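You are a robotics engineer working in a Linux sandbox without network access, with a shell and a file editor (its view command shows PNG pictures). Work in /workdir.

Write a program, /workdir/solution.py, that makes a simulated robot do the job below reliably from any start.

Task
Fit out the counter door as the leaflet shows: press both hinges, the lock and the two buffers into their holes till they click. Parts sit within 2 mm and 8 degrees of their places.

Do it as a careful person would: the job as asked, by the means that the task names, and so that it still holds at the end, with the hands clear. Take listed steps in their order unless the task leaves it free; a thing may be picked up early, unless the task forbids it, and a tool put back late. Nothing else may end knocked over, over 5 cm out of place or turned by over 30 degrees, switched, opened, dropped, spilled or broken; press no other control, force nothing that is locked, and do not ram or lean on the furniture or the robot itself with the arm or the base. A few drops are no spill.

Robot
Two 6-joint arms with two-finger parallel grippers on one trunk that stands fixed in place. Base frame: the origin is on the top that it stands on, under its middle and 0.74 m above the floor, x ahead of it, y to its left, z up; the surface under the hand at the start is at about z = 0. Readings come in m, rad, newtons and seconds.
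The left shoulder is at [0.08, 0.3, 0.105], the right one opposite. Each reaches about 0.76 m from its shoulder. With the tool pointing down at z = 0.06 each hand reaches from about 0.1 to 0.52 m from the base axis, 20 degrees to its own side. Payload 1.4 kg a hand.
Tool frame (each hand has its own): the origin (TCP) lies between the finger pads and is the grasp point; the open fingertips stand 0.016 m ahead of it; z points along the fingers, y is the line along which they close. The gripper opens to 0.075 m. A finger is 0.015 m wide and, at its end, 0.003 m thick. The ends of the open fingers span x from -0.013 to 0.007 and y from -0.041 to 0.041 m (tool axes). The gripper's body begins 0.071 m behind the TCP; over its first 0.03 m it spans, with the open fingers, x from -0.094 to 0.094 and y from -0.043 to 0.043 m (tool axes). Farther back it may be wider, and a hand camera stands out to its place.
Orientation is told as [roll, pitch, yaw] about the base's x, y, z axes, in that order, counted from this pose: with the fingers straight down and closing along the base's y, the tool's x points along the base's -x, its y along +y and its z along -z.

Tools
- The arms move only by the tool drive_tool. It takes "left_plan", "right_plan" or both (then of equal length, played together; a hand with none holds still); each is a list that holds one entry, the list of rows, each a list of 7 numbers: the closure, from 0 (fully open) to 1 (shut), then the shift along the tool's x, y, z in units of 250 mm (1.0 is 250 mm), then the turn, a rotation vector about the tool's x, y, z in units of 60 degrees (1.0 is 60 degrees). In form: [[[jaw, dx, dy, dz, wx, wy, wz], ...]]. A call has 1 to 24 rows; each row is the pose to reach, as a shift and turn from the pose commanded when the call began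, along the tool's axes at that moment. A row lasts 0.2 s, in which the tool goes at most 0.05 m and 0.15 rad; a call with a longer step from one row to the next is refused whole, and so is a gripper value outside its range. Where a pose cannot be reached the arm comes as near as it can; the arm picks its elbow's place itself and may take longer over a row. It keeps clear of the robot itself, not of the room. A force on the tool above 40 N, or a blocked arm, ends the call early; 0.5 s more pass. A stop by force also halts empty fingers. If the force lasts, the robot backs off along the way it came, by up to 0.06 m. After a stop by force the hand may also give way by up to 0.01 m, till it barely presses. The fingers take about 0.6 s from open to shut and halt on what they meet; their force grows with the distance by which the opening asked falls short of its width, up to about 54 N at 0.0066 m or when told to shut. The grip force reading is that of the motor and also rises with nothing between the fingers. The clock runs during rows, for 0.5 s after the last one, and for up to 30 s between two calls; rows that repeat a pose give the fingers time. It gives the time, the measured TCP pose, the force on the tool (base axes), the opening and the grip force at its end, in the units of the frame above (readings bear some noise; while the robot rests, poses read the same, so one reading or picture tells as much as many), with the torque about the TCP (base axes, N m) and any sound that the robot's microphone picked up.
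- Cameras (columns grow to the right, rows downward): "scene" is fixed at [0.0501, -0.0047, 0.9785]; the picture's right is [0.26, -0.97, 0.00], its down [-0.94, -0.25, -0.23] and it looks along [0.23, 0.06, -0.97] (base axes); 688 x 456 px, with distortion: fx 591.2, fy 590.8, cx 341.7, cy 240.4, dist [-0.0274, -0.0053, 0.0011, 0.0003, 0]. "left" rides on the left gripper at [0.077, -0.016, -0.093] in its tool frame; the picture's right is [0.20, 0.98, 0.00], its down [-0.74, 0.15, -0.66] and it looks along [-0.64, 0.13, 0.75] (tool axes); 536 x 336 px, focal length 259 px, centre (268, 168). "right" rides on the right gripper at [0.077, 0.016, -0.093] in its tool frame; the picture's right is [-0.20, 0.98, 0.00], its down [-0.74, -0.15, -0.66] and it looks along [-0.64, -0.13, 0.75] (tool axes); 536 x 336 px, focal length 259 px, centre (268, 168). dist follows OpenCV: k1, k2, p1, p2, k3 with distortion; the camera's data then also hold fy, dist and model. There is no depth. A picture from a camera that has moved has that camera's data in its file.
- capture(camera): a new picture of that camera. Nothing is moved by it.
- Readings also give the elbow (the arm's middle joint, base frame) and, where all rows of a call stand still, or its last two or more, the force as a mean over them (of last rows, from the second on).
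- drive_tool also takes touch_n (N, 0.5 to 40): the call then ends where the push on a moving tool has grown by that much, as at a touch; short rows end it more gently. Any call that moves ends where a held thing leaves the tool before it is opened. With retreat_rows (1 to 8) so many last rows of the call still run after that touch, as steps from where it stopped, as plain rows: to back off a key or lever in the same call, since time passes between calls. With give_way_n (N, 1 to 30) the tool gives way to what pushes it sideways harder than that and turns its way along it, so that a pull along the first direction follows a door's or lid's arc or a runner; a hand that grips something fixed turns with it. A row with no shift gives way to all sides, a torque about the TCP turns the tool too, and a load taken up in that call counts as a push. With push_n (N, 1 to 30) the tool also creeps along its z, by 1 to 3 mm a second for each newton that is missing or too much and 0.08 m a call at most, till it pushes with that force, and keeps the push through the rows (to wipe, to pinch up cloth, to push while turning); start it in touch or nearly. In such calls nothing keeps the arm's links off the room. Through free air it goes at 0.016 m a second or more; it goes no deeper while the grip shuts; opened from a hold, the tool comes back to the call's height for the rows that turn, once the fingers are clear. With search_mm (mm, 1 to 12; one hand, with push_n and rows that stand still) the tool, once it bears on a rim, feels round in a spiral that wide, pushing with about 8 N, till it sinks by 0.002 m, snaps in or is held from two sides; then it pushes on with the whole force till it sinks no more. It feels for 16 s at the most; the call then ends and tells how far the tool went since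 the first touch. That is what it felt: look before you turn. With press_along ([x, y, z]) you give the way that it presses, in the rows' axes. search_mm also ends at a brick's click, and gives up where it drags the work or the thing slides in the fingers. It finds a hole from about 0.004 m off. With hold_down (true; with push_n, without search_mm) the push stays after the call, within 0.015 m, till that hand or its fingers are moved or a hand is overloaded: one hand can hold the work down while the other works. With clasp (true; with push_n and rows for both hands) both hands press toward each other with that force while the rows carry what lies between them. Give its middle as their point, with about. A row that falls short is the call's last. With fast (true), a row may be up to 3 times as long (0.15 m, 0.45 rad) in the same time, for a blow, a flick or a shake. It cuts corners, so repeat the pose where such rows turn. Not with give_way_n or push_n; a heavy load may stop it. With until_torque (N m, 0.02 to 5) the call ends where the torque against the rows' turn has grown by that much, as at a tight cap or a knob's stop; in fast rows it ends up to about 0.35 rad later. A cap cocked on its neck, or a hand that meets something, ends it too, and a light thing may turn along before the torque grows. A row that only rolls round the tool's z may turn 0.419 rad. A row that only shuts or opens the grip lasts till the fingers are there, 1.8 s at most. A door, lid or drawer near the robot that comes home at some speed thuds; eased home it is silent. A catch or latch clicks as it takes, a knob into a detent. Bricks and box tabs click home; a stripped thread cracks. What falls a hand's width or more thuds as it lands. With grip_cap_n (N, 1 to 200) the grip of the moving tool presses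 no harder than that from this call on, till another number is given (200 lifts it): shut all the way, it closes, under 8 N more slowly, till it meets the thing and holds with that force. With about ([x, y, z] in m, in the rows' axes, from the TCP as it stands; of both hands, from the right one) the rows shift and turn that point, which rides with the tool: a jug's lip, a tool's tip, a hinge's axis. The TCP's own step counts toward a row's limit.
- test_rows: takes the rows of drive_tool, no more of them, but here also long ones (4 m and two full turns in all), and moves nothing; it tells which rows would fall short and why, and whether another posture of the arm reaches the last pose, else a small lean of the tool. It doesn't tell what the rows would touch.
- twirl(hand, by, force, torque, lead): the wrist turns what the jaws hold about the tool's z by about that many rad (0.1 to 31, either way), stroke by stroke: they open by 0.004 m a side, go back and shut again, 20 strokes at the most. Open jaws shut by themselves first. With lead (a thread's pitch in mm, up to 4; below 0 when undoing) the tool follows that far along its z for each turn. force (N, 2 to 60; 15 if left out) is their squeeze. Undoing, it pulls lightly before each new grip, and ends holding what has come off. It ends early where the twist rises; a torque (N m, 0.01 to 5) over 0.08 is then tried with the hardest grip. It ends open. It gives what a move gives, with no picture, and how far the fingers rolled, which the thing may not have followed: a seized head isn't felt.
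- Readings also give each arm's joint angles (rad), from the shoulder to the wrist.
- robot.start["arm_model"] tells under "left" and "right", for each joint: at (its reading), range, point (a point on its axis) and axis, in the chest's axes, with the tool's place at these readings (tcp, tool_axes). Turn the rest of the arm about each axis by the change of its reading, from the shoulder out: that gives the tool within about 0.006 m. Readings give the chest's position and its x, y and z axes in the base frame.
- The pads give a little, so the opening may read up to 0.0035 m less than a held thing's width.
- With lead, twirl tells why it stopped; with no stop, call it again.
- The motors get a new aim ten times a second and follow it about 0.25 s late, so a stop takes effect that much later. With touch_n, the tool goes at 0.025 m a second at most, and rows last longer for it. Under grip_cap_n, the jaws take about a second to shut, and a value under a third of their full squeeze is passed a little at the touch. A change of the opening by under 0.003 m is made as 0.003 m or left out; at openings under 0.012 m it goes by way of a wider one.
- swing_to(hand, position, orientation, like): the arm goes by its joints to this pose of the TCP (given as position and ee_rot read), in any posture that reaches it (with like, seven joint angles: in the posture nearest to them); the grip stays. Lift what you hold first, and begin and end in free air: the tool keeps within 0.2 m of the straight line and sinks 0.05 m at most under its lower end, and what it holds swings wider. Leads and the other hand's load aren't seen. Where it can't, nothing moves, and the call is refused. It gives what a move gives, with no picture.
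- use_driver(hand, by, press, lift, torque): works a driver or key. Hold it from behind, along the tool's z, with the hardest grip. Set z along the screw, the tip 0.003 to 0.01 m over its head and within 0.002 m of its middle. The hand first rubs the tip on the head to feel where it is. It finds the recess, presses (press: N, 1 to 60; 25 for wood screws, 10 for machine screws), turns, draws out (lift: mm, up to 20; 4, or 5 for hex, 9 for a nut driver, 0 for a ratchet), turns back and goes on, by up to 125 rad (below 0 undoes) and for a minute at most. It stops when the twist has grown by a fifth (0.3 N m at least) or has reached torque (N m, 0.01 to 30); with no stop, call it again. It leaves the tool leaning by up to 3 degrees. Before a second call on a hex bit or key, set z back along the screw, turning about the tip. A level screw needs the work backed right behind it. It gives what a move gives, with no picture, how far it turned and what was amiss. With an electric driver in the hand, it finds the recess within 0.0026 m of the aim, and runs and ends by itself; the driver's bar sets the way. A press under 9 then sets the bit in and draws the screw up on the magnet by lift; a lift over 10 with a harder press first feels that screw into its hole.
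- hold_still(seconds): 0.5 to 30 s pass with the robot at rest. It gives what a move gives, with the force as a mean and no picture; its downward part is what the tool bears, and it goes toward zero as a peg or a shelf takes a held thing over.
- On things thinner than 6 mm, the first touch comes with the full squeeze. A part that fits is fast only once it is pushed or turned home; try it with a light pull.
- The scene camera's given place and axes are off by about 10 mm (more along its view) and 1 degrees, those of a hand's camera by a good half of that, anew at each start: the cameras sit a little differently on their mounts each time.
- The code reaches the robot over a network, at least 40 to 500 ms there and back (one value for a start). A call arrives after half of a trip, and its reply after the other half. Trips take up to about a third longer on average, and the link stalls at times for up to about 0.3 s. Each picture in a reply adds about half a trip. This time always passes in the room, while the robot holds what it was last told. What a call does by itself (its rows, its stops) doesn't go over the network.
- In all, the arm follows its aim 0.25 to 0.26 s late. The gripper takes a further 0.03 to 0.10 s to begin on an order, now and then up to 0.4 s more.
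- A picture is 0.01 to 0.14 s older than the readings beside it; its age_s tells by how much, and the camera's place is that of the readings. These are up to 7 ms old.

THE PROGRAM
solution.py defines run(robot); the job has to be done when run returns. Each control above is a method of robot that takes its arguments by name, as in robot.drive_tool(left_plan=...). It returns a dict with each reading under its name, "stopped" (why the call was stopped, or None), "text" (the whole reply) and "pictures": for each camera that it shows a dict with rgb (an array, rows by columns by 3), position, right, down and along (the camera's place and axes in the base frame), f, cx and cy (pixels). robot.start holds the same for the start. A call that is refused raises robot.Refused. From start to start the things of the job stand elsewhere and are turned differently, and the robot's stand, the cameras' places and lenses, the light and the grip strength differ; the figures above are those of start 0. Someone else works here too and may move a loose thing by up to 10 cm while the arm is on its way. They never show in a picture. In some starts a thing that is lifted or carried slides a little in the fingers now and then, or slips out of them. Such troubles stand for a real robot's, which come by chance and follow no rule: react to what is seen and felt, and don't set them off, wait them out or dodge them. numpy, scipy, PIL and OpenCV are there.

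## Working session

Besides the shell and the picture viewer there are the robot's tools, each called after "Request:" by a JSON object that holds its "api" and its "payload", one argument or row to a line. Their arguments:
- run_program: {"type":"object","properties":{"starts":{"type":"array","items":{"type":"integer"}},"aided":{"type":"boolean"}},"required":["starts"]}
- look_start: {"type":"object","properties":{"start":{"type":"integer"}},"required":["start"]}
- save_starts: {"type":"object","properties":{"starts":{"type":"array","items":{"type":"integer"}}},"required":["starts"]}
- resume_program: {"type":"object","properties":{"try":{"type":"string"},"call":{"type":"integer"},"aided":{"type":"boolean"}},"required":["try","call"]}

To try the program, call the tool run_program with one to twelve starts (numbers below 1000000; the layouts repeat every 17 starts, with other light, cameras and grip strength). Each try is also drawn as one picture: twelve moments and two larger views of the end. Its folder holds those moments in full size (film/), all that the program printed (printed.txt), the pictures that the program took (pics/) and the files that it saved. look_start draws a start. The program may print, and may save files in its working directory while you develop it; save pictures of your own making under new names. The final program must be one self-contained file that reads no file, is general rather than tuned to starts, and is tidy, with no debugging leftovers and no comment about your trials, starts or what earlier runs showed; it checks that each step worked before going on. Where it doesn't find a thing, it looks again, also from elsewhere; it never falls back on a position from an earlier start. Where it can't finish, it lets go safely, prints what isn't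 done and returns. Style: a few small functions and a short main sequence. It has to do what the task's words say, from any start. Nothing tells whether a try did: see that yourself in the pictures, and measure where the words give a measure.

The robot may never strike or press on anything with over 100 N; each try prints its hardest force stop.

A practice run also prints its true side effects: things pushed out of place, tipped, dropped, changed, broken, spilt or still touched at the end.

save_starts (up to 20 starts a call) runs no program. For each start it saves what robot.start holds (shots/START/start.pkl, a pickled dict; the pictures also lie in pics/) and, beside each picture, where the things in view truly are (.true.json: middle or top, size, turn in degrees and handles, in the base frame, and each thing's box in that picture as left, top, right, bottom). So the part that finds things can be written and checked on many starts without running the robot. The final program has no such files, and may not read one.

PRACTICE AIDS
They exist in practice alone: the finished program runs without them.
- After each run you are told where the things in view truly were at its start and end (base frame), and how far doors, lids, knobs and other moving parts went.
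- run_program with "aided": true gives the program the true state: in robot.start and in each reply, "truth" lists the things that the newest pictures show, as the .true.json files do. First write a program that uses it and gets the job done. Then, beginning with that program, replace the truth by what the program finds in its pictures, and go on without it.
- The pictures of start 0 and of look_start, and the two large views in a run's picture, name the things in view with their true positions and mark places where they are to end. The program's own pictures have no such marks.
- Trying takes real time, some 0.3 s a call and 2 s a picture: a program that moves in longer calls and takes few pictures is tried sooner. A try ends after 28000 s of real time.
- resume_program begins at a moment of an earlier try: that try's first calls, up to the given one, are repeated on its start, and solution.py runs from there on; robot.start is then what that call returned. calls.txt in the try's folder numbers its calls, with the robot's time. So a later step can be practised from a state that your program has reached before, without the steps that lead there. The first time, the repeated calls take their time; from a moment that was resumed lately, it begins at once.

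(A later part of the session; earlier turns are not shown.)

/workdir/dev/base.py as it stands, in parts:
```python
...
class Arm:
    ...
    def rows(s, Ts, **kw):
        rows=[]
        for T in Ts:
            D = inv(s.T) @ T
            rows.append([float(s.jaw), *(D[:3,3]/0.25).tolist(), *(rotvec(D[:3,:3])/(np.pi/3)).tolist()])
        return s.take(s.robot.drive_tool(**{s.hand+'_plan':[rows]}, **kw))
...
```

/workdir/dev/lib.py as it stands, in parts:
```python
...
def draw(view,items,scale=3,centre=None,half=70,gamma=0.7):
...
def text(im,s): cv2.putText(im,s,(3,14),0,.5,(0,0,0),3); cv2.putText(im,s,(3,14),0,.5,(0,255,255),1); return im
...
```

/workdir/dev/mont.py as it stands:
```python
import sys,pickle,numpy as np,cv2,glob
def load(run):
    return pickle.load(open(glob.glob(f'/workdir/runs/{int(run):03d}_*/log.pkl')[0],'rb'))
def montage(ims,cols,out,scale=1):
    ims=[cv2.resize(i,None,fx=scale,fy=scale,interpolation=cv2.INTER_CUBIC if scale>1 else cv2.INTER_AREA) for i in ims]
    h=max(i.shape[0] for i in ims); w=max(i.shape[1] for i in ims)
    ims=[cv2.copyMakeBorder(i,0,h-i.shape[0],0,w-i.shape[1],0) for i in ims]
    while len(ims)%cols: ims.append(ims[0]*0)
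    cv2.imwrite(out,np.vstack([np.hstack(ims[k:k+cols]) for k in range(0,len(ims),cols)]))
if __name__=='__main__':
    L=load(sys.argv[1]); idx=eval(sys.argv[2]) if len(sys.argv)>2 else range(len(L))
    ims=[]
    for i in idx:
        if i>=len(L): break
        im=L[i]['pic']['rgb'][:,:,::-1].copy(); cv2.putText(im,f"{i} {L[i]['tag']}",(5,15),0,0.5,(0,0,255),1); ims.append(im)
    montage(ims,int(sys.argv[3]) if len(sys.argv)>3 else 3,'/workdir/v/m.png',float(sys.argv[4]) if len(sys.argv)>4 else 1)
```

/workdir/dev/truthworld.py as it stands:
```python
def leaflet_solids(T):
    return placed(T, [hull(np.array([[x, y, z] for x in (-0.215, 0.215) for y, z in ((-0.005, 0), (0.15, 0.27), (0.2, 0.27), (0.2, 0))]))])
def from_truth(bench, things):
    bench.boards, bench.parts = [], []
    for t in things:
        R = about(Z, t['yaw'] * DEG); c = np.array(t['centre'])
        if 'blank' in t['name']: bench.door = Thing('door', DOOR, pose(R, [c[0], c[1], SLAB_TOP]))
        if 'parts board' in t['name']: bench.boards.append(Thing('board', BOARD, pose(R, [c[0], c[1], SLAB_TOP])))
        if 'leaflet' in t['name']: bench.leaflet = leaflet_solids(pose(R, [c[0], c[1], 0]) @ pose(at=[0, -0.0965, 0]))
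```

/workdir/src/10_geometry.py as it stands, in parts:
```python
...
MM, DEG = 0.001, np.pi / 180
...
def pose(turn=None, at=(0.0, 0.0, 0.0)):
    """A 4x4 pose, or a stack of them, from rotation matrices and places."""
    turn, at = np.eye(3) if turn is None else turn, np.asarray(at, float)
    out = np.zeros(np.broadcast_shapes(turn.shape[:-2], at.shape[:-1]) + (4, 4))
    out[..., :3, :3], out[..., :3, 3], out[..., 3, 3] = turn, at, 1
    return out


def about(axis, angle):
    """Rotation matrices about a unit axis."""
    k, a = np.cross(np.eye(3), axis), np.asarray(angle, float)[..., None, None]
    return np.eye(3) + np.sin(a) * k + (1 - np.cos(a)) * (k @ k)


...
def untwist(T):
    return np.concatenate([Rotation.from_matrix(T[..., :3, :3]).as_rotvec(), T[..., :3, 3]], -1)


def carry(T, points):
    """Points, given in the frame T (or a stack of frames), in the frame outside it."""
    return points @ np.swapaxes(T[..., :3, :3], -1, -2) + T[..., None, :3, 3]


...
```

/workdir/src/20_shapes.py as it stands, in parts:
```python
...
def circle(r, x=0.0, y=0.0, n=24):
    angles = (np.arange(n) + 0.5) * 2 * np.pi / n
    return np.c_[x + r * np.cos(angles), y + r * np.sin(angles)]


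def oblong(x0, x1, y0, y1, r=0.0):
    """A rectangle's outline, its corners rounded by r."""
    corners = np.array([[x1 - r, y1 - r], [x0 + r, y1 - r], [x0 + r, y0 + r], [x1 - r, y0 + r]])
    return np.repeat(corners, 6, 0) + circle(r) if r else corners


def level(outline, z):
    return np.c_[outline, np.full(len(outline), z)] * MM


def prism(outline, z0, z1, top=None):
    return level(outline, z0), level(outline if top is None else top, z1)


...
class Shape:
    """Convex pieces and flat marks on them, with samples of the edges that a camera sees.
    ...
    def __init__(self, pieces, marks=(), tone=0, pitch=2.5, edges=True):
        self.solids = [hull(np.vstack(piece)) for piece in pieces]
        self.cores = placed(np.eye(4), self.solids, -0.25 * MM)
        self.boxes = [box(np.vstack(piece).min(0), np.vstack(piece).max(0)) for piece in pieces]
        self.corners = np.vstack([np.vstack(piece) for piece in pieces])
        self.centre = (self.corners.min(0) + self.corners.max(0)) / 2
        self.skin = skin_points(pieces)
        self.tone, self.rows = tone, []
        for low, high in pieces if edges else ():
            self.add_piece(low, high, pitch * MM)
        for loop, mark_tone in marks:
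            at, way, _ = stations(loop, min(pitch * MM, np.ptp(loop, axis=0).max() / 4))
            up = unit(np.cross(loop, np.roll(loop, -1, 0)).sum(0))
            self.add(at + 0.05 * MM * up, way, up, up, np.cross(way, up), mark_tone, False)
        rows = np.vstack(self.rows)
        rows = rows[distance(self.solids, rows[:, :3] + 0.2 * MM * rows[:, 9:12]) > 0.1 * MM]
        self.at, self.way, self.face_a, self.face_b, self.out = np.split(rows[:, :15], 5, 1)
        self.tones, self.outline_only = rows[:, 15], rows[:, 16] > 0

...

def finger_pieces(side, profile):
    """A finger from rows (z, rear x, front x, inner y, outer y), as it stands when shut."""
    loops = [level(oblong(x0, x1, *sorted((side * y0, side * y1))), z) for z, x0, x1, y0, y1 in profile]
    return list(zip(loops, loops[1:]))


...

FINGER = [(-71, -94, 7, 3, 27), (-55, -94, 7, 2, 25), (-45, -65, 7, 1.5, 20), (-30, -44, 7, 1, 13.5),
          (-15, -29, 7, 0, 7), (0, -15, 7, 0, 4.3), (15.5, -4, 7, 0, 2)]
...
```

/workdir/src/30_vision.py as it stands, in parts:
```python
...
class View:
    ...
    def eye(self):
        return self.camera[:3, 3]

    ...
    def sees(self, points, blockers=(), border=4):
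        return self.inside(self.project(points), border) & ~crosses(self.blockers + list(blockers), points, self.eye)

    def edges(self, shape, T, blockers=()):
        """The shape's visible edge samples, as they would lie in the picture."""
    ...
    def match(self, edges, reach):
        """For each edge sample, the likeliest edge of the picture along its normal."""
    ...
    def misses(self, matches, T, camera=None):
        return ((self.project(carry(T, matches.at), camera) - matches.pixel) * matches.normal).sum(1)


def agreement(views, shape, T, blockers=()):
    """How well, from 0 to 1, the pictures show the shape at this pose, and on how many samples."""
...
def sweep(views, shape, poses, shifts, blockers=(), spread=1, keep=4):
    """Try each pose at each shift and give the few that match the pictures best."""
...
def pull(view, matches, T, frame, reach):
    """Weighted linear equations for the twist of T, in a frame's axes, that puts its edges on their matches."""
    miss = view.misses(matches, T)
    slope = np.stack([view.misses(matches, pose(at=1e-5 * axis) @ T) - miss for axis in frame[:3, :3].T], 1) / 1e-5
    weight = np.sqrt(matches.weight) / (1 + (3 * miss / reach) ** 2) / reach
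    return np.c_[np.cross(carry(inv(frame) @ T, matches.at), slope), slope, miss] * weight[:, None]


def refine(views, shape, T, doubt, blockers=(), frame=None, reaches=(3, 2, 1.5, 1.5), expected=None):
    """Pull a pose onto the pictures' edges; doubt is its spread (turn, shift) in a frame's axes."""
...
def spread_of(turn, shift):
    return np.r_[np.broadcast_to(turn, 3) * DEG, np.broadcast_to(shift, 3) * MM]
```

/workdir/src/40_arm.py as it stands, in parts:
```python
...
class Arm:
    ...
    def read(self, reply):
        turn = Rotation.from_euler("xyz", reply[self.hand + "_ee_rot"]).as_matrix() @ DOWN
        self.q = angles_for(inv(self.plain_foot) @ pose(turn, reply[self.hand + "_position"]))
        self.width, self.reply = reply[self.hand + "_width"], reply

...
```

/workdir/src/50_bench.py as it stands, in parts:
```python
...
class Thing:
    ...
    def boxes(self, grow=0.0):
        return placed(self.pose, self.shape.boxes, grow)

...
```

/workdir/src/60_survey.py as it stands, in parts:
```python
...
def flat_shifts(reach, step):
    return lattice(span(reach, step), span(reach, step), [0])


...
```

View /workdir/v/m.png

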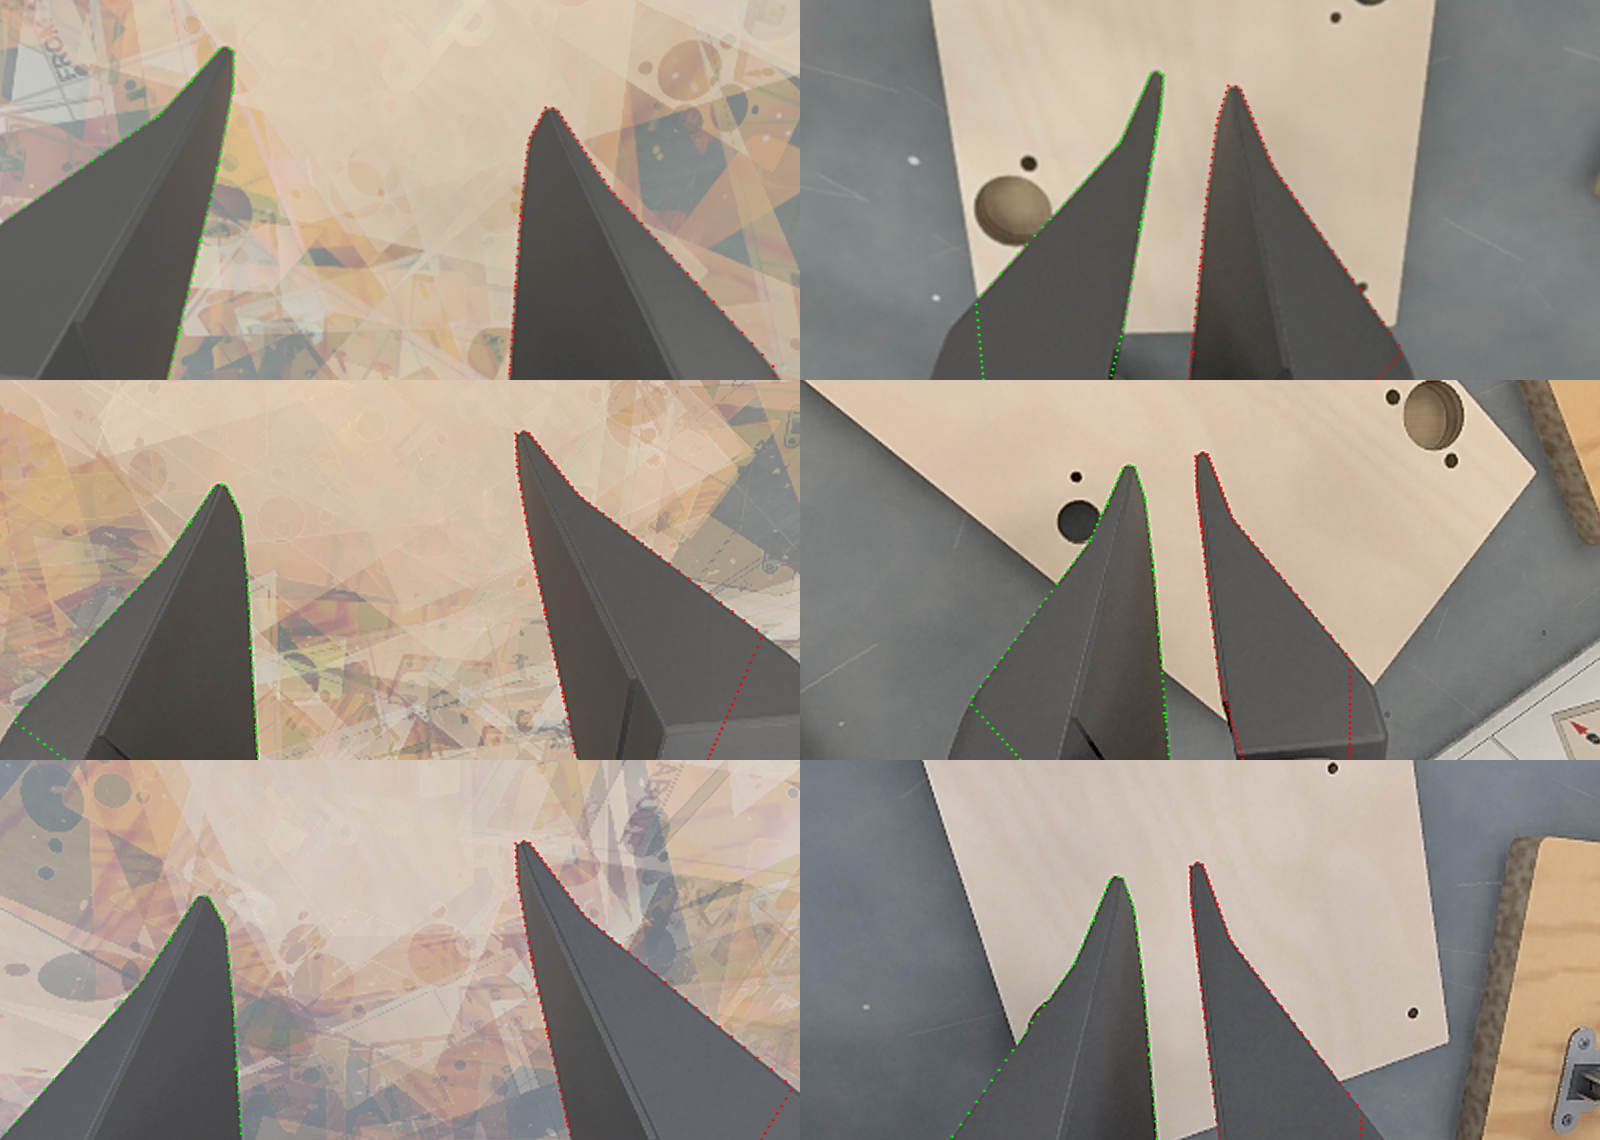

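```bash
cd /workdir; python - <<'E'
p='/workdir/src/20_shapes.py'; s=open(p).read()
a=s.index('FINGER = [')
s=s[:a]+'''FINGER = [(-71, -94, 7, 4, 27), (-51.7, -63.4, 6.6, 3.1, 23.1), (-29.5, -42.8, 6.6, 1.8, 13.8),
          (-14.6, -29.5, 6.5, 0.9, 7.6), (-2.1, -18.6, 6.3, 0.2, 5.5), (12.8, -4.7, 6.2, 0, 2.8)]
FINGERS = {side: Shape(finger_pieces(side, FINGER), edges=False) for side in (-1, 1)}
OPEN_FINGERS = Shape([piece for side in (-1, 1) for piece in finger_pieces(side, FINGER[1:], 37.5)], tone=-1, pitch=2)
'''
s=s.replace('''def finger_pieces(side, profile):''','''def finger_pieces(side, profile, gap=0.0):''').replace("*sorted((side * y0, side * y1))), z) for z","*np.sort(side * (gap + np.array([y0, y1])))), z)\n             for z")
s=s.replace("rows = np.vstack(self.rows)\n","rows = np.vstack(self.rows or [np.zeros((1, 17))])\n")
open(p,'w').write(s)
E
cd dev; cat > t9.py <<'E'
from lib import *
ST=(0, 1, 2, 3, 4, 7, 8, 9, 11, 12, 15, 21); C=[]
for st in ST:
    b=pickle.load(open(f'/tmp/b10_{st}.pkl','rb')); L=pickle.load(open(f'../runs/010_start{st}/log.pkl','rb'))
    for v in b.views[14:]:
        for t in v.truth:
            k=[n for n in ('concealed','brass','buffer') if n in t['name']]
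            if not k: continue
            c=np.array(t['centre']); 
            if norm(c-v.eye)<0.21 and v.sees(c[None],border=45)[0]: C.append(dict(st=st,v=v,kind=k[0],t=t,bl=[s for x in b.slabs for s in x.boxes(-.5*MM)]))
    for v in b.views: v.arm=None
pickle.dump(C,open('/tmp/close.pkl','wb'))
from collections import Counter; print(Counter((c['kind'],round(c['t']['tilt']/10)) for c in C))
for kind,n in (('concealed',10),('brass',10),('buffer',15)):
    S=[c for c in C if c['kind']==kind]; S=S[::max(1,len(S)//n)][:n]; ims=[]
    for c in S:
        h={'concealed':64,'brass':53,'buffer':32}[kind]
        ims.append(text(draw(c['v'],[],320/2/h if kind!='brass' else 3,c['t']['centre'],h),'%d y%d t%d'%(c['st'],c['t']['yaw'],c['t']['tilt'])))
    montage(ims,5,f'../v/{kind}.png')
cv2.imwrite('../v/m.png',np.vstack([cv2.resize(i,(1600,i.shape[0])) for i in map(cv2.imread,('../v/concealed.png','../v/brass.png'))]))
E
python t9.py
```

```text
Counter({('buffer', 9): 38, ('concealed', 0): 32, ('brass', 0): 27, ('buffer', 18): 5, ('concealed', 9): 4, ('buffer', 0): 3, ('buffer', 12): 2})
```

View /workdir/v/m.png

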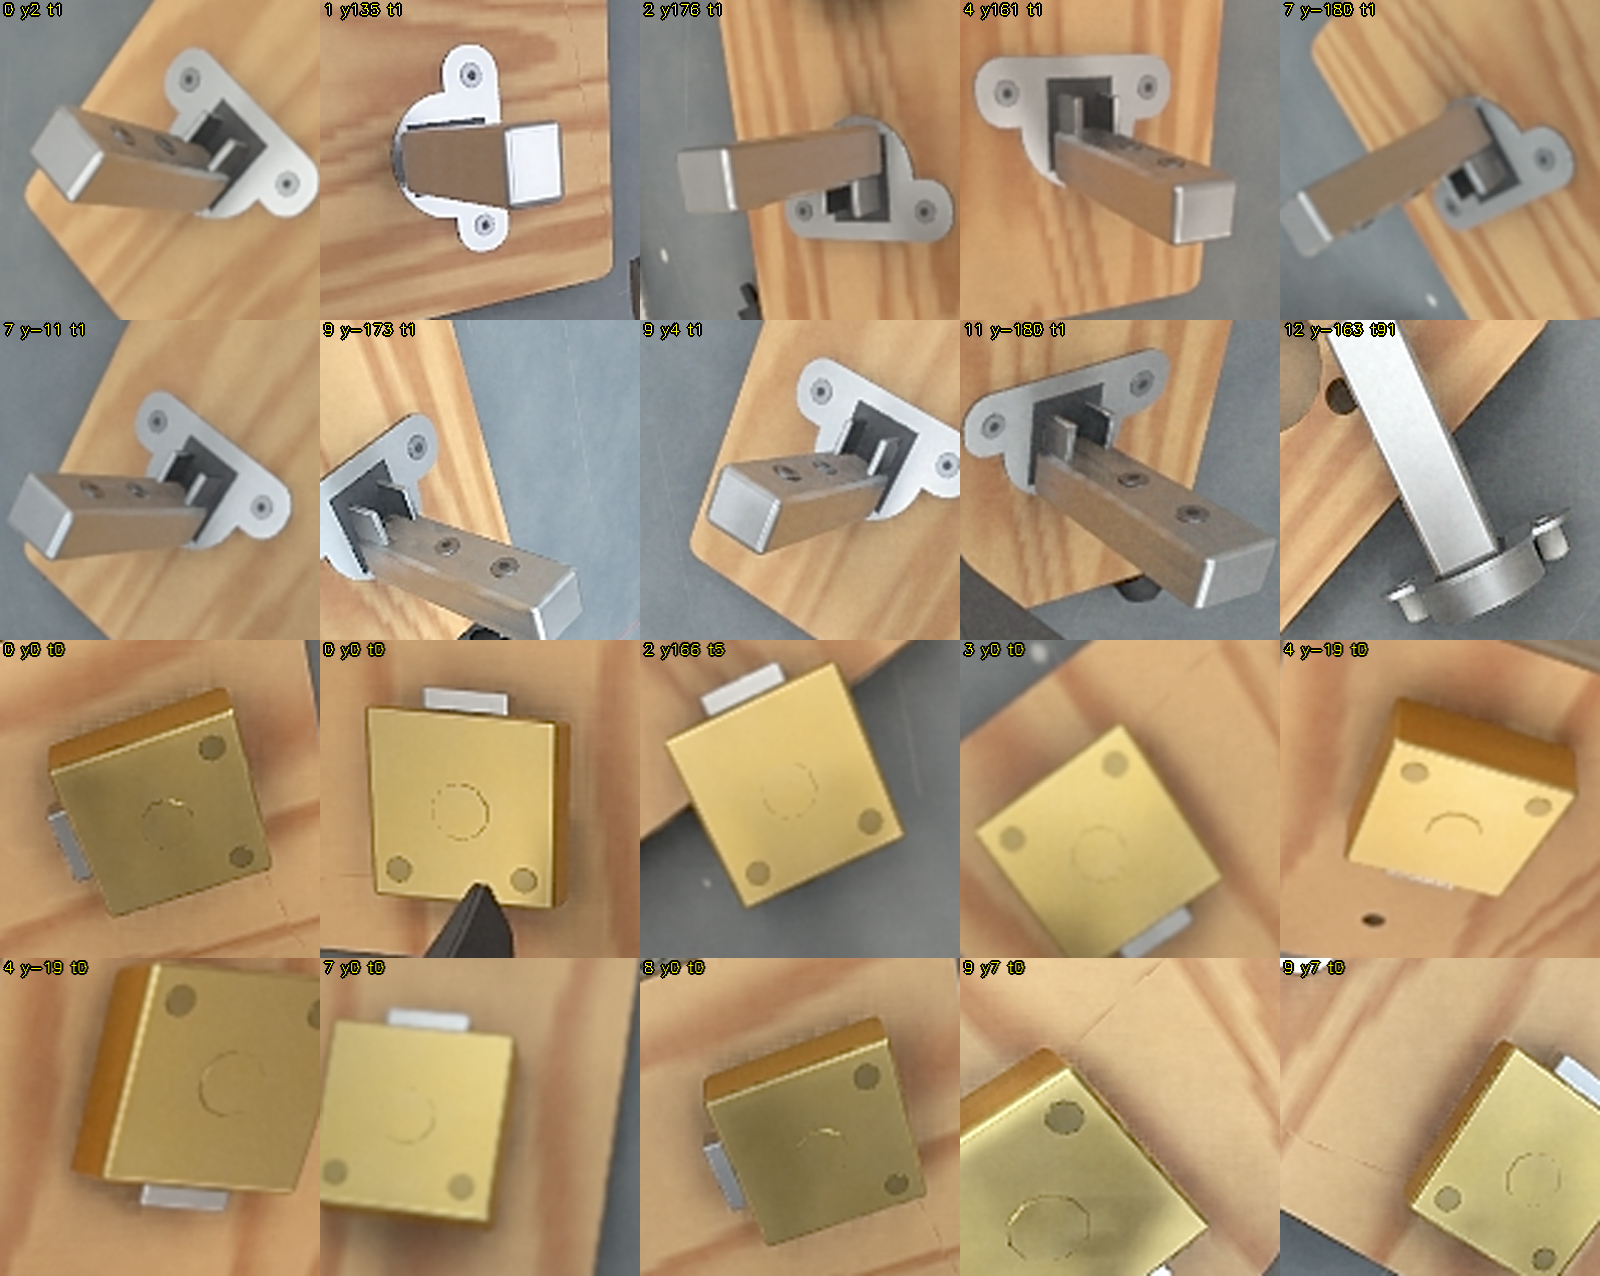

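View /workdir/v/buffer.png

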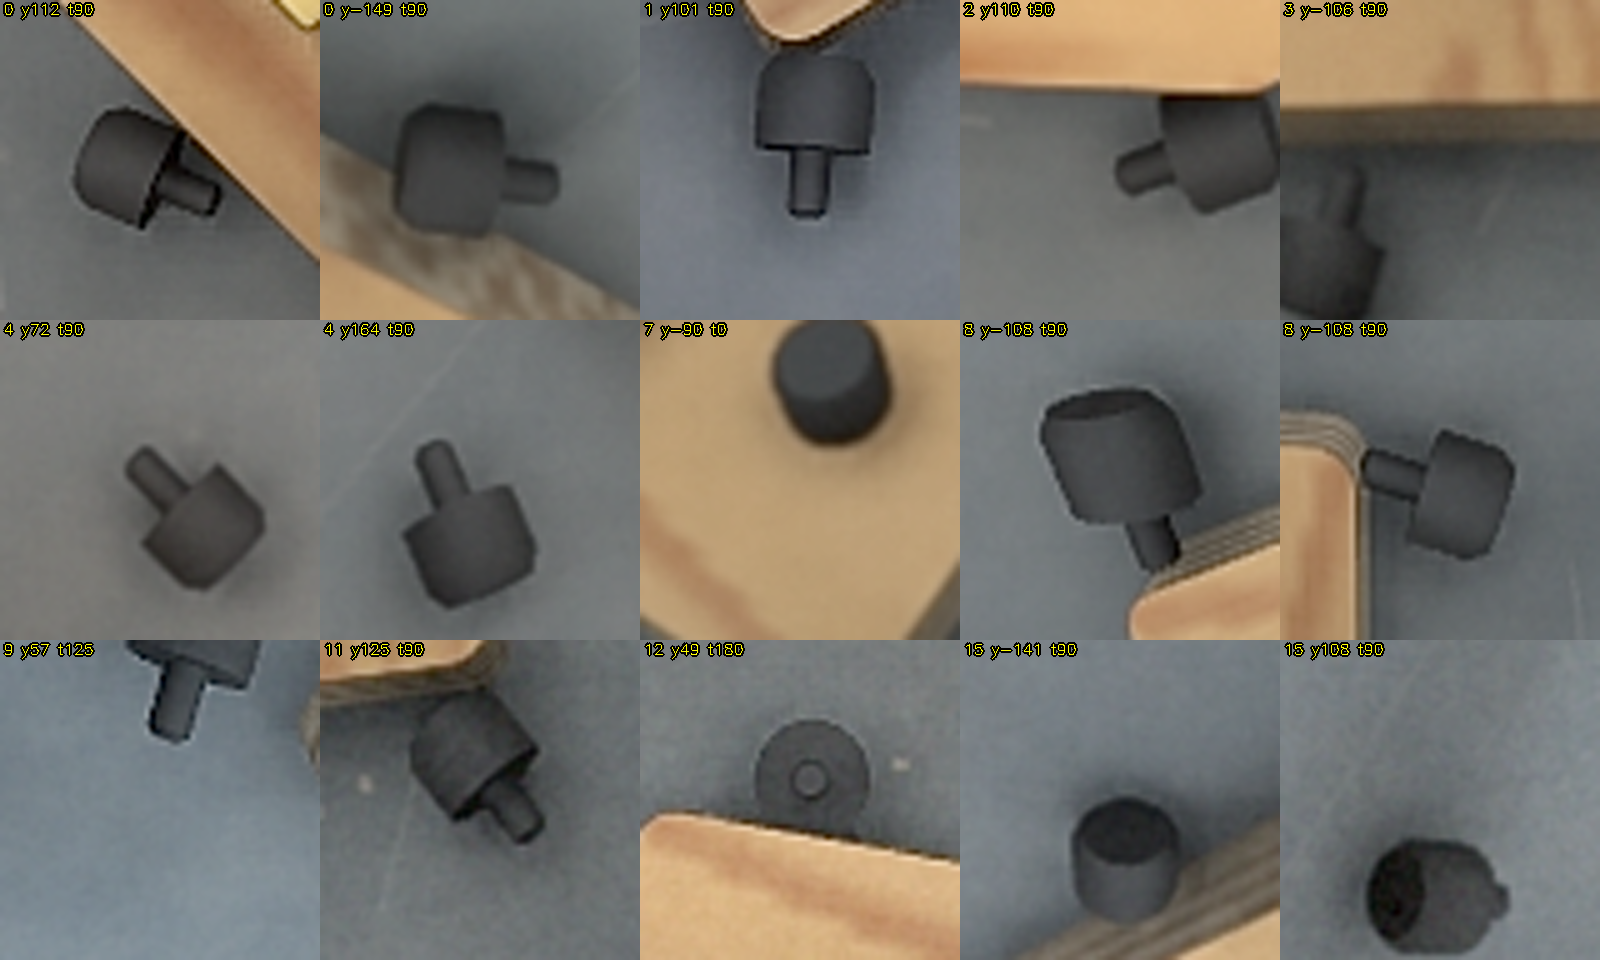

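```bash
cd /workdir/dev; cat > t10.py <<'E'
from lib import *
C=pickle.load(open('/tmp/close.pkl','rb')); kind=sys.argv[1]
def hinge(p):
    return Shape([prism(oblong(-p['ex'], p['ex'], p['ey0'], p['ey1'], (p['ey1']-p['ey0'])/2-.01), 0, p['ft']), prism(circle(p['fr']), 0, p['ft']), prism(circle(p['cr']), -p['cd'], 0),
     prism(circle(p['dr'], -22.5, -9.5, 12), -p['dd'], 0), prism(circle(p['dr'], 22.5, -9.5, 12), -p['dd'], 0),
     prism(oblong(-p['bx'], p['bx'], p['by0'], p['by1']), p['ft'], p['bz'])]+[prism(oblong(*sorted((s*p['lx0'],s*p['lx1'])),p['ly'],p['by0']),p['ft'],p['lz']) for s in(-1,1)],
    [(level(oblong(-p['rx'], p['rx'], p['ry0'], p['ry1']), p['ft']), -1)] + [(level(circle(p['sr'], x, -9.5), p['ft']), -1) for x in (-22.5, 22.5)]
    + [(level(circle(p['tr'], 0, z), -p['by0']) @ about(X, -90 * DEG), -1) for z in (p['z1'], p['z2'])])
def lock(p):
    return Shape([prism(oblong(-p['x'], p['x'], -p['y0'], p['y1']), 0, p['h']), prism(oblong(-p['lx'], p['lx'], -p['ly'], -p['y0']), p['lz0'], p['lz1']),
     prism(circle(9), -16, 0), prism(circle(2.4, -13.5, 13.5, 12), -14, 0), prism(circle(2.4, 13.5, 13.5, 12), -14, 0)],
    [(level(circle(p['mr'], x, p['my']), p['h']), -1) for x in (-p['mx'], p['mx'])], pitch=2)
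def buffer(p):
    return Shape([prism(circle(p['r']), 0, p['h1']), prism(circle(p['r']), p['h1'], p['h'], circle(p['r2'])), prism(circle(p['sr'], n=12), -p['sl'], 0)], tone=-1, pitch=1.3)
make,P={'concealed':(hinge,dict(ex=31,ey0=-18.2,ey1=-.8,ft=1.5,fr=18.5,cr=17.3,cd=12,dr=3.9,dd=10,bx=7.7,by0=2.7,by1=16.7,bz=68,rx=10.5,ry0=-12.5,ry1=12.5,sr=3.3,tr=2.8,z1=32,z2=50,lx0=4.5,lx1=6.5,ly=-7,lz=12)),
 'brass':(lock,dict(x=19.8,y0=19.8,y1=19.8,h=13,lx=8.5,ly=24,lz0=4,lz1=10,mr=2.7,mx=13.5,my=13.5)),'buffer':(buffer,dict(r=8,h1=9,h=11,r2=6,sr=2.8,sl=9))}[kind]
S=make(P); F=[]
for c in C:
    if c['kind']!=kind: continue
    t=c['t']; v=c['v']; tl=t['tilt']; yaws=np.arange(0,360,10)*DEG
    if tl<8: R=about(Z,np.array([t['yaw']*DEG]))
    elif kind=='buffer': R=about(Z,yaws)@about(X,tl*DEG)
    else: R=about(Z,yaws)@about(X,-tl*DEG if tl<100 else tl*DEG)
    Ts=pose(R,np.array(t['centre'])-R@S.centre)
    best=max(((agreement([v],S,T,c['bl'])[0],T) for T in (refine([v],S,T,spread_of(2,2),c['bl']) for T in sweep([v],S,Ts,flat_shifts(.018,.001),c['bl'],keep=3))),key=lambda f:f[0]); v.maps={}
    F.append([c,best[1],best[1],best[0]])
print(np.array([f[3] for f in F])); F=[f for f in F if f[3]>.4]
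keys=list(P); P0=dict(P)
for it in range(5):
    S=make(P); D=[]
    for k in keys:
        for d in (.01,-.01,.002):
            S2=make(dict(P,**{k:P[k]+d}))
            if S2.at.shape==S.at.shape and abs(S2.at-S.at).max()<1e-4: D.append((S2.at-S.at)/d); break
        else: D.append(S.at*0)
    D=np.array(D); ix={tuple(a):i for i,a in enumerate(S.at)}; A=[np.c_[np.eye(len(keys)),[P[k]-P0[k] for k in keys]]*1.0]; ag=[]
    for f in F:
        c,T,T0,_=f; v=c['v']; dbt=spread_of([1.5,1.5,5],[5,5,1.0]); T=f[1]=refine([v],S,T,dbt,c['bl'],reaches=(2,1.5),expected=T0); m=v.match(v.edges(S,T,c['bl']),1.5); i=[ix[tuple(a)] for a in m.at]
        fr=pose(at=carry(T,S.centre)[0]); rows=pull(v,m,T,fr,1.5); loc=(rows[:,3:6]@T[:3,:3]); Jp=np.einsum('nj,knj->nk',loc,D[:,i])
        pr=np.c_[np.eye(6),np.zeros((6,len(keys))),untwist(inv(fr)@T@inv(T0)@fr)]/dbt[:,None]
        A.append(np.linalg.qr(np.r_[np.c_[rows[:,:6],Jp,rows[:,6]],pr],mode='r')[6:,6:]); ag.append(np.mean(m.weight*np.exp(-(v.misses(m,T)/.6)**2)))
    A=np.vstack(A); dx=np.linalg.lstsq(A[:,:-1],-A[:,-1],rcond=None)[0]
    for k,d in zip(keys,dx): P[k]+=d*1.3
    print(round(np.mean(ag),3),{k:round(float(P[k]),1) for k in keys})
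h={'concealed':64,'brass':53,'buffer':32}[kind]
montage([draw(f[0]['v'],[(S,f[1],f[0]['bl'])],200/h,carry(f[1],S.centre),h) for f in F[::max(1,len(F)//8)][:7]+F[-5:][:1]],4,f'../v/{kind}.png')
E
for k in concealed brass buffer; do python t10.py $k; done; python -c "
import cv2,numpy as np
cv2.imwrite('../v/m.png',np.vstack([cv2.resize(i,(1400,i.shape[0]*1400//1600)) for i in map(cv2.imread,('../v/concealed.png','../v/brass.png'))]))"
```

```text
[0.72 0.75 0.81 0.82 0.73 0.69 0.74 0.62 0.57 0.71 0.71 0.68 0.64 0.63 0.54 0.73 0.62 0.69 0.65 0.59 0.7  0.73 0.7  0.76 0.69 0.73 0.54 0.43 0.41 0.49 0.73 0.54 0.67 0.6  0.62 0.67]
0.427 {'ex': 31.2, 'ey0': -18.5, 'ey1': -0.6, 'ft': 1.3, 'fr': 18.6, 'cr': 17.3, 'cd': 12.0, 'dr': 3.9, 'dd': 10.1, 'bx': 7.7, 'by0': 2.4, 'by1': 16.5, 'bz': 67.9, 'rx': 10.5, 'ry0': -12.8, 'ry1': 12.7, 'sr': 3.5, 'tr': 2.8, 'z1': 31.8, 'z2': 49.9, 'lx0': 4.5, 'lx1': 6.5, 'ly': -7.3, 'lz': 11.9}
0.47 {'ex': 31.3, 'ey0': -18.6, 'ey1': -0.5, 'ft': 1.2, 'fr': 18.6, 'cr': 17.4, 'cd': 12.0, 'dr': 4.0, 'dd': 10.1, 'bx': 7.8, 'by0': 2.1, 'by1': 16.4, 'bz': 67.8, 'rx': 10.5, 'ry0': -12.9, 'ry1': 12.9, 'sr': 3.6, 'tr': 2.7, 'z1': 31.8, 'z2': 49.9, 'lx0': 4.5, 'lx1': 6.5, 'ly': -7.5, 'lz': 11.9}
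0.495 {'ex': 31.4, 'ey0': -18.6, 'ey1': -0.4, 'ft': 1.1, 'fr': 18.6, 'cr': 17.4, 'cd': 12.0, 'dr': 4.0, 'dd': 10.2, 'bx': 7.8, 'by0': 2.0, 'by1': 16.3, 'bz': 67.7, 'rx': 10.5, 'ry0': -12.9, 'ry1': 12.9, 'sr': 3.6, 'tr': 2.8, 'z1': 31.7, 'z2': 49.9, 'lx0': 4.5, 'lx1': 6.6, 'ly': -7.6, 'lz': 11.9}
0.508 {'ex': 31.4, 'ey0': -18.6, 'ey1': -0.4, 'ft': 1.0, 'fr': 18.6, 'cr': 17.4, 'cd': 12.0, 'dr': 4.0, 'dd': 10.2, 'bx': 7.8, 'by0': 1.8, 'by1': 16.3, 'bz': 67.7, 'rx': 10.5, 'ry0': -12.9, 'ry1': 13.0, 'sr': 3.6, 'tr': 2.8, 'z1': 31.7, 'z2': 49.9, 'lx0': 4.6, 'lx1': 6.7, 'ly': -7.7, 'lz': 11.9}
0.518 {'ex': 31.4, 'ey0': -18.6, 'ey1': -0.3, 'ft': 0.8, 'fr': 18.7, 'cr': 17.4, 'cd': 12.0, 'dr': 4.1, 'dd': 10.2, 'bx': 7.8, 'by0': 1.7, 'by1': 16.2, 'bz': 67.6, 'rx': 10.5, 'ry0': -12.9, 'ry1': 13.0, 'sr': 3.6, 'tr': 2.8, 'z1': 31.6, 'z2': 49.9, 'lx0': 4.7, 'lx1': 6.7, 'ly': -7.9, 'lz': 12.0}
[0.69 0.79 0.75 0.67 0.78 0.65 0.66 0.74 0.72 0.72 0.68 0.29 0.68 0.67 0.69 0.79 0.45 0.74 0.62 0.75 0.76 0.7  0.78 0.65 0.76 0.76 0.69]
0.577 {'x': 19.8, 'y0': 19.7, 'y1': 19.8, 'h': 12.9, 'lx': 8.5, 'ly': 24.1, 'lz0': 3.9, 'lz1': 9.8, 'mr': 2.7, 'mx': 13.5, 'my': 13.6}
0.593 {'x': 19.7, 'y0': 19.7, 'y1': 19.8, 'h': 12.9, 'lx': 8.5, 'ly': 24.2, 'lz0': 3.9, 'lz1': 9.7, 'mr': 2.8, 'mx': 13.6, 'my': 13.6}
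0.598 {'x': 19.7, 'y0': 19.7, 'y1': 19.8, 'h': 13.0, 'lx': 8.5, 'ly': 24.2, 'lz0': 3.9, 'lz1': 9.7, 'mr': 2.8, 'mx': 13.6, 'my': 13.6}
0.609 {'x': 19.7, 'y0': 19.6, 'y1': 19.8, 'h': 12.9, 'lx': 8.5, 'ly': 24.3, 'lz0': 3.9, 'lz1': 9.6, 'mr': 2.8, 'mx': 13.6, 'my': 13.6}
0.613 {'x': 19.7, 'y0': 19.6, 'y1': 19.8, 'h': 13.0, 'lx': 8.5, 'ly': 24.3, 'lz0': 3.9, 'lz1': 9.5, 'mr': 2.8, 'mx': 13.6, 'my': 13.6}
[0.69 0.74 0.67 0.67 0.57 0.64 0.63 0.75 0.64 0.65 0.64 0.69 0.58 0.73 0.69 0.68 0.64 0.65 0.68 0.2  0.82 0.81 0.72 0.69 0.73 0.68 0.65 0.63 0.72 0.66 0.26 0.66 0.62 0.59 0.74 0.72 0.63 0.63 0.71
 0.72 0.53 0.67 0.79 0.79 0.77 0.61 0.69 0.71]
0.714 {'r': 7.9, 'h1': 9.2, 'h': 11.4, 'r2': 6.0, 'sr': 2.8, 'sl': 8.8}
0.767 {'r': 7.9, 'h1': 9.1, 'h': 11.4, 'r2': 6.0, 'sr': 2.8, 'sl': 8.7}
0.773 {'r': 7.9, 'h1': 9.1, 'h': 11.4, 'r2': 6.1, 'sr': 2.8, 'sl': 8.7}
0.773 {'r': 7.9, 'h1': 9.1, 'h': 11.4, 'r2': 6.1, 'sr': 2.8, 'sl': 8.7}
0.774 {'r': 7.9, 'h1': 9.1, 'h': 11.4, 'r2': 6.1, 'sr': 2.8, 'sl': 8.7}
```

View /workdir/v/m.png

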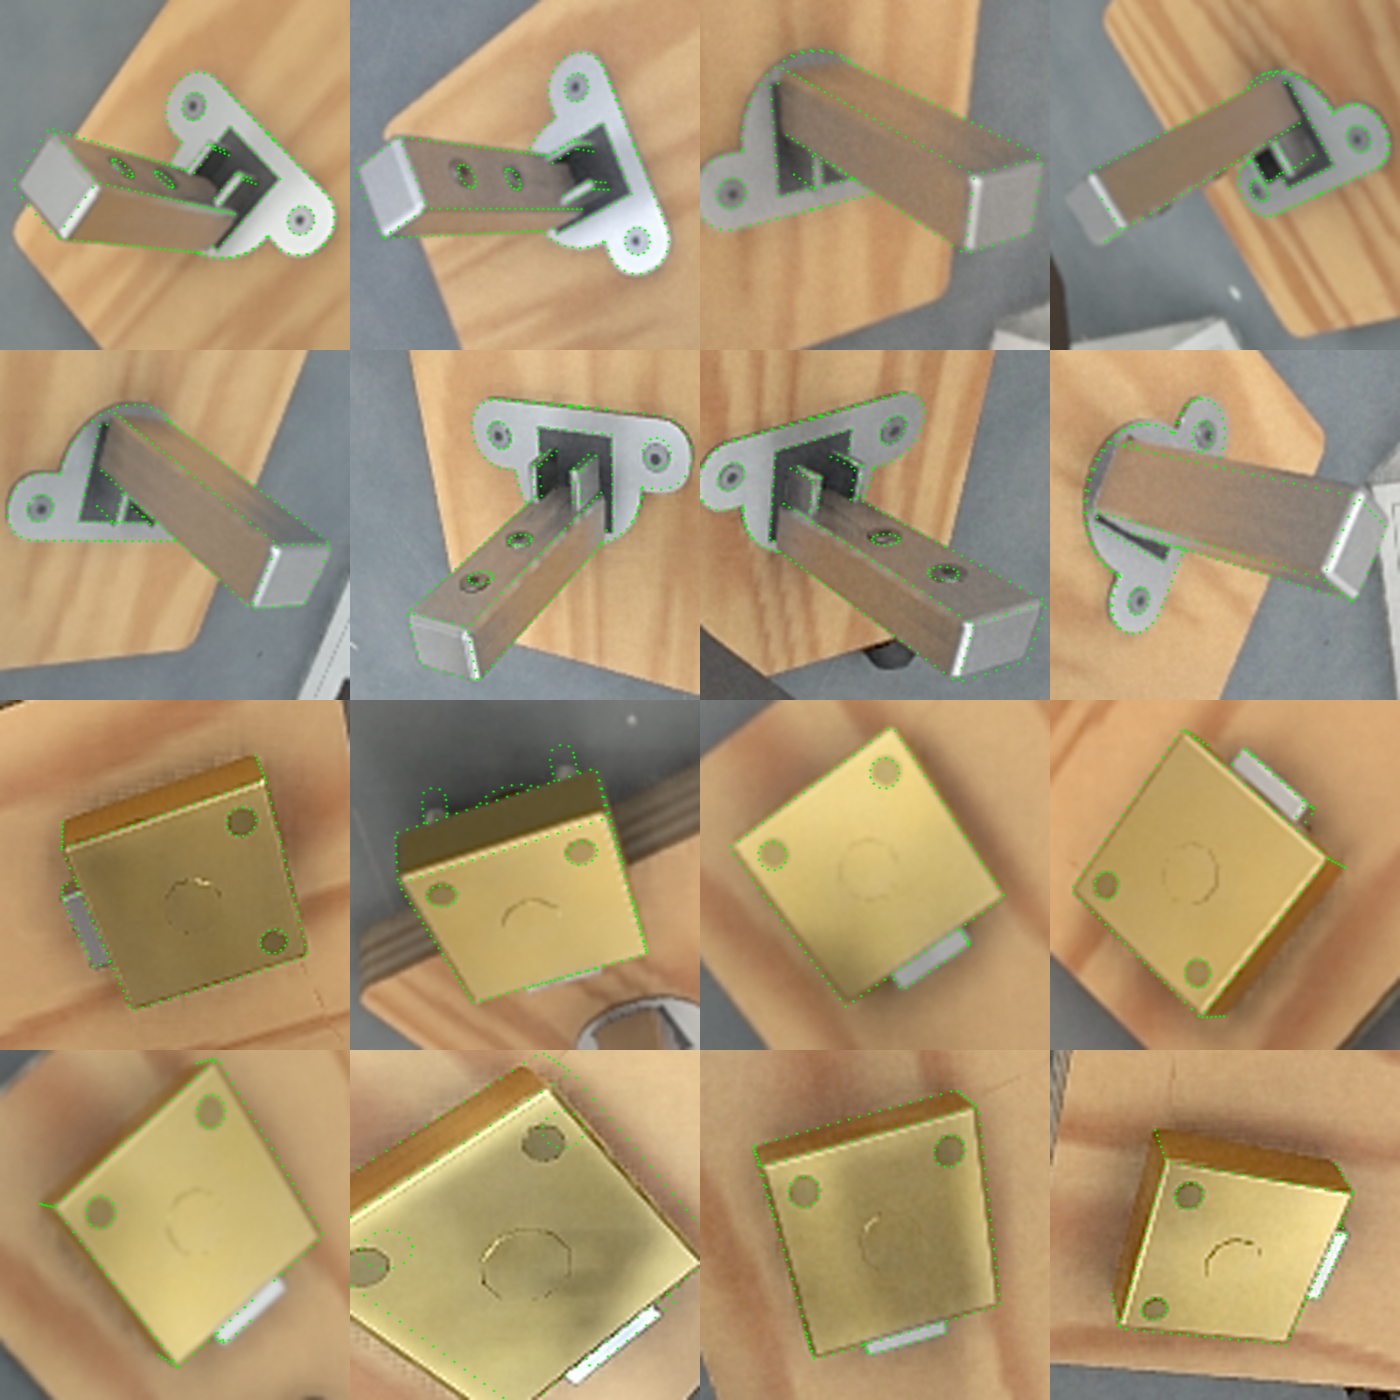

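```bash
cd /workdir/dev; sed -i 's/for it in range(5):/for it in range(12):/; s/P\[k\]+=d\*1.3/P[k]+=d*1.8/; s/ex=31,ey0=-18.2,ey1=-.8,ft=1.5,fr=18.5,cr=17.3,cd=12,dr=3.9,dd=10,bx=7.7,by0=2.7,by1=16.7,bz=68,rx=10.5,ry0=-12.5,ry1=12.5,sr=3.3/ex=31.2,ey0=-18.5,ey1=-.5,ft=1.,fr=18.5,cr=17.3,cd=12,dr=4,dd=10,bx=8,by0=1.5,by1=16.3,bz=68,rx=11.5,ry0=-13,ry1=13,sr=3.6/' t10.py; cat >> t10.py <<'E'
montage([draw(f[0]['v'],[(S,f[1],f[0]['bl'])],266/h,carry(f[1],S.centre),h) for f in [F[i] for i in (0,9,21,24,27,29)]],3,f'../v/m.png')
E
python t10.py concealed | tail -2
```

```text
0.553 {'ex': 31.5, 'ey0': -18.7, 'ey1': -0.3, 'ft': 0.1, 'fr': 18.7, 'cr': 17.6, 'cd': 11.9, 'dr': 3.6, 'dd': 10.2, 'bx': 7.8, 'by0': 1.4, 'by1': 16.1, 'bz': 67.4, 'rx': 10.4, 'ry0': -12.9, 'ry1': 13.1, 'sr': 3.7, 'tr': 3.1, 'z1': 31.6, 'z2': 49.7, 'lx0': 4.9, 'lx1': 6.8, 'ly': -8.0, 'lz': 11.8}
0.555 {'ex': 31.5, 'ey0': -18.7, 'ey1': -0.3, 'ft': 0.1, 'fr': 18.7, 'cr': 17.6, 'cd': 11.9, 'dr': 3.6, 'dd': 10.2, 'bx': 7.8, 'by0': 1.4, 'by1': 16.1, 'bz': 67.4, 'rx': 10.4, 'ry0': -12.9, 'ry1': 13.1, 'sr': 3.7, 'tr': 3.1, 'z1': 31.7, 'z2': 49.7, 'lx0': 4.9, 'lx1': 6.8, 'ly': -8.1, 'lz': 11.8}
```

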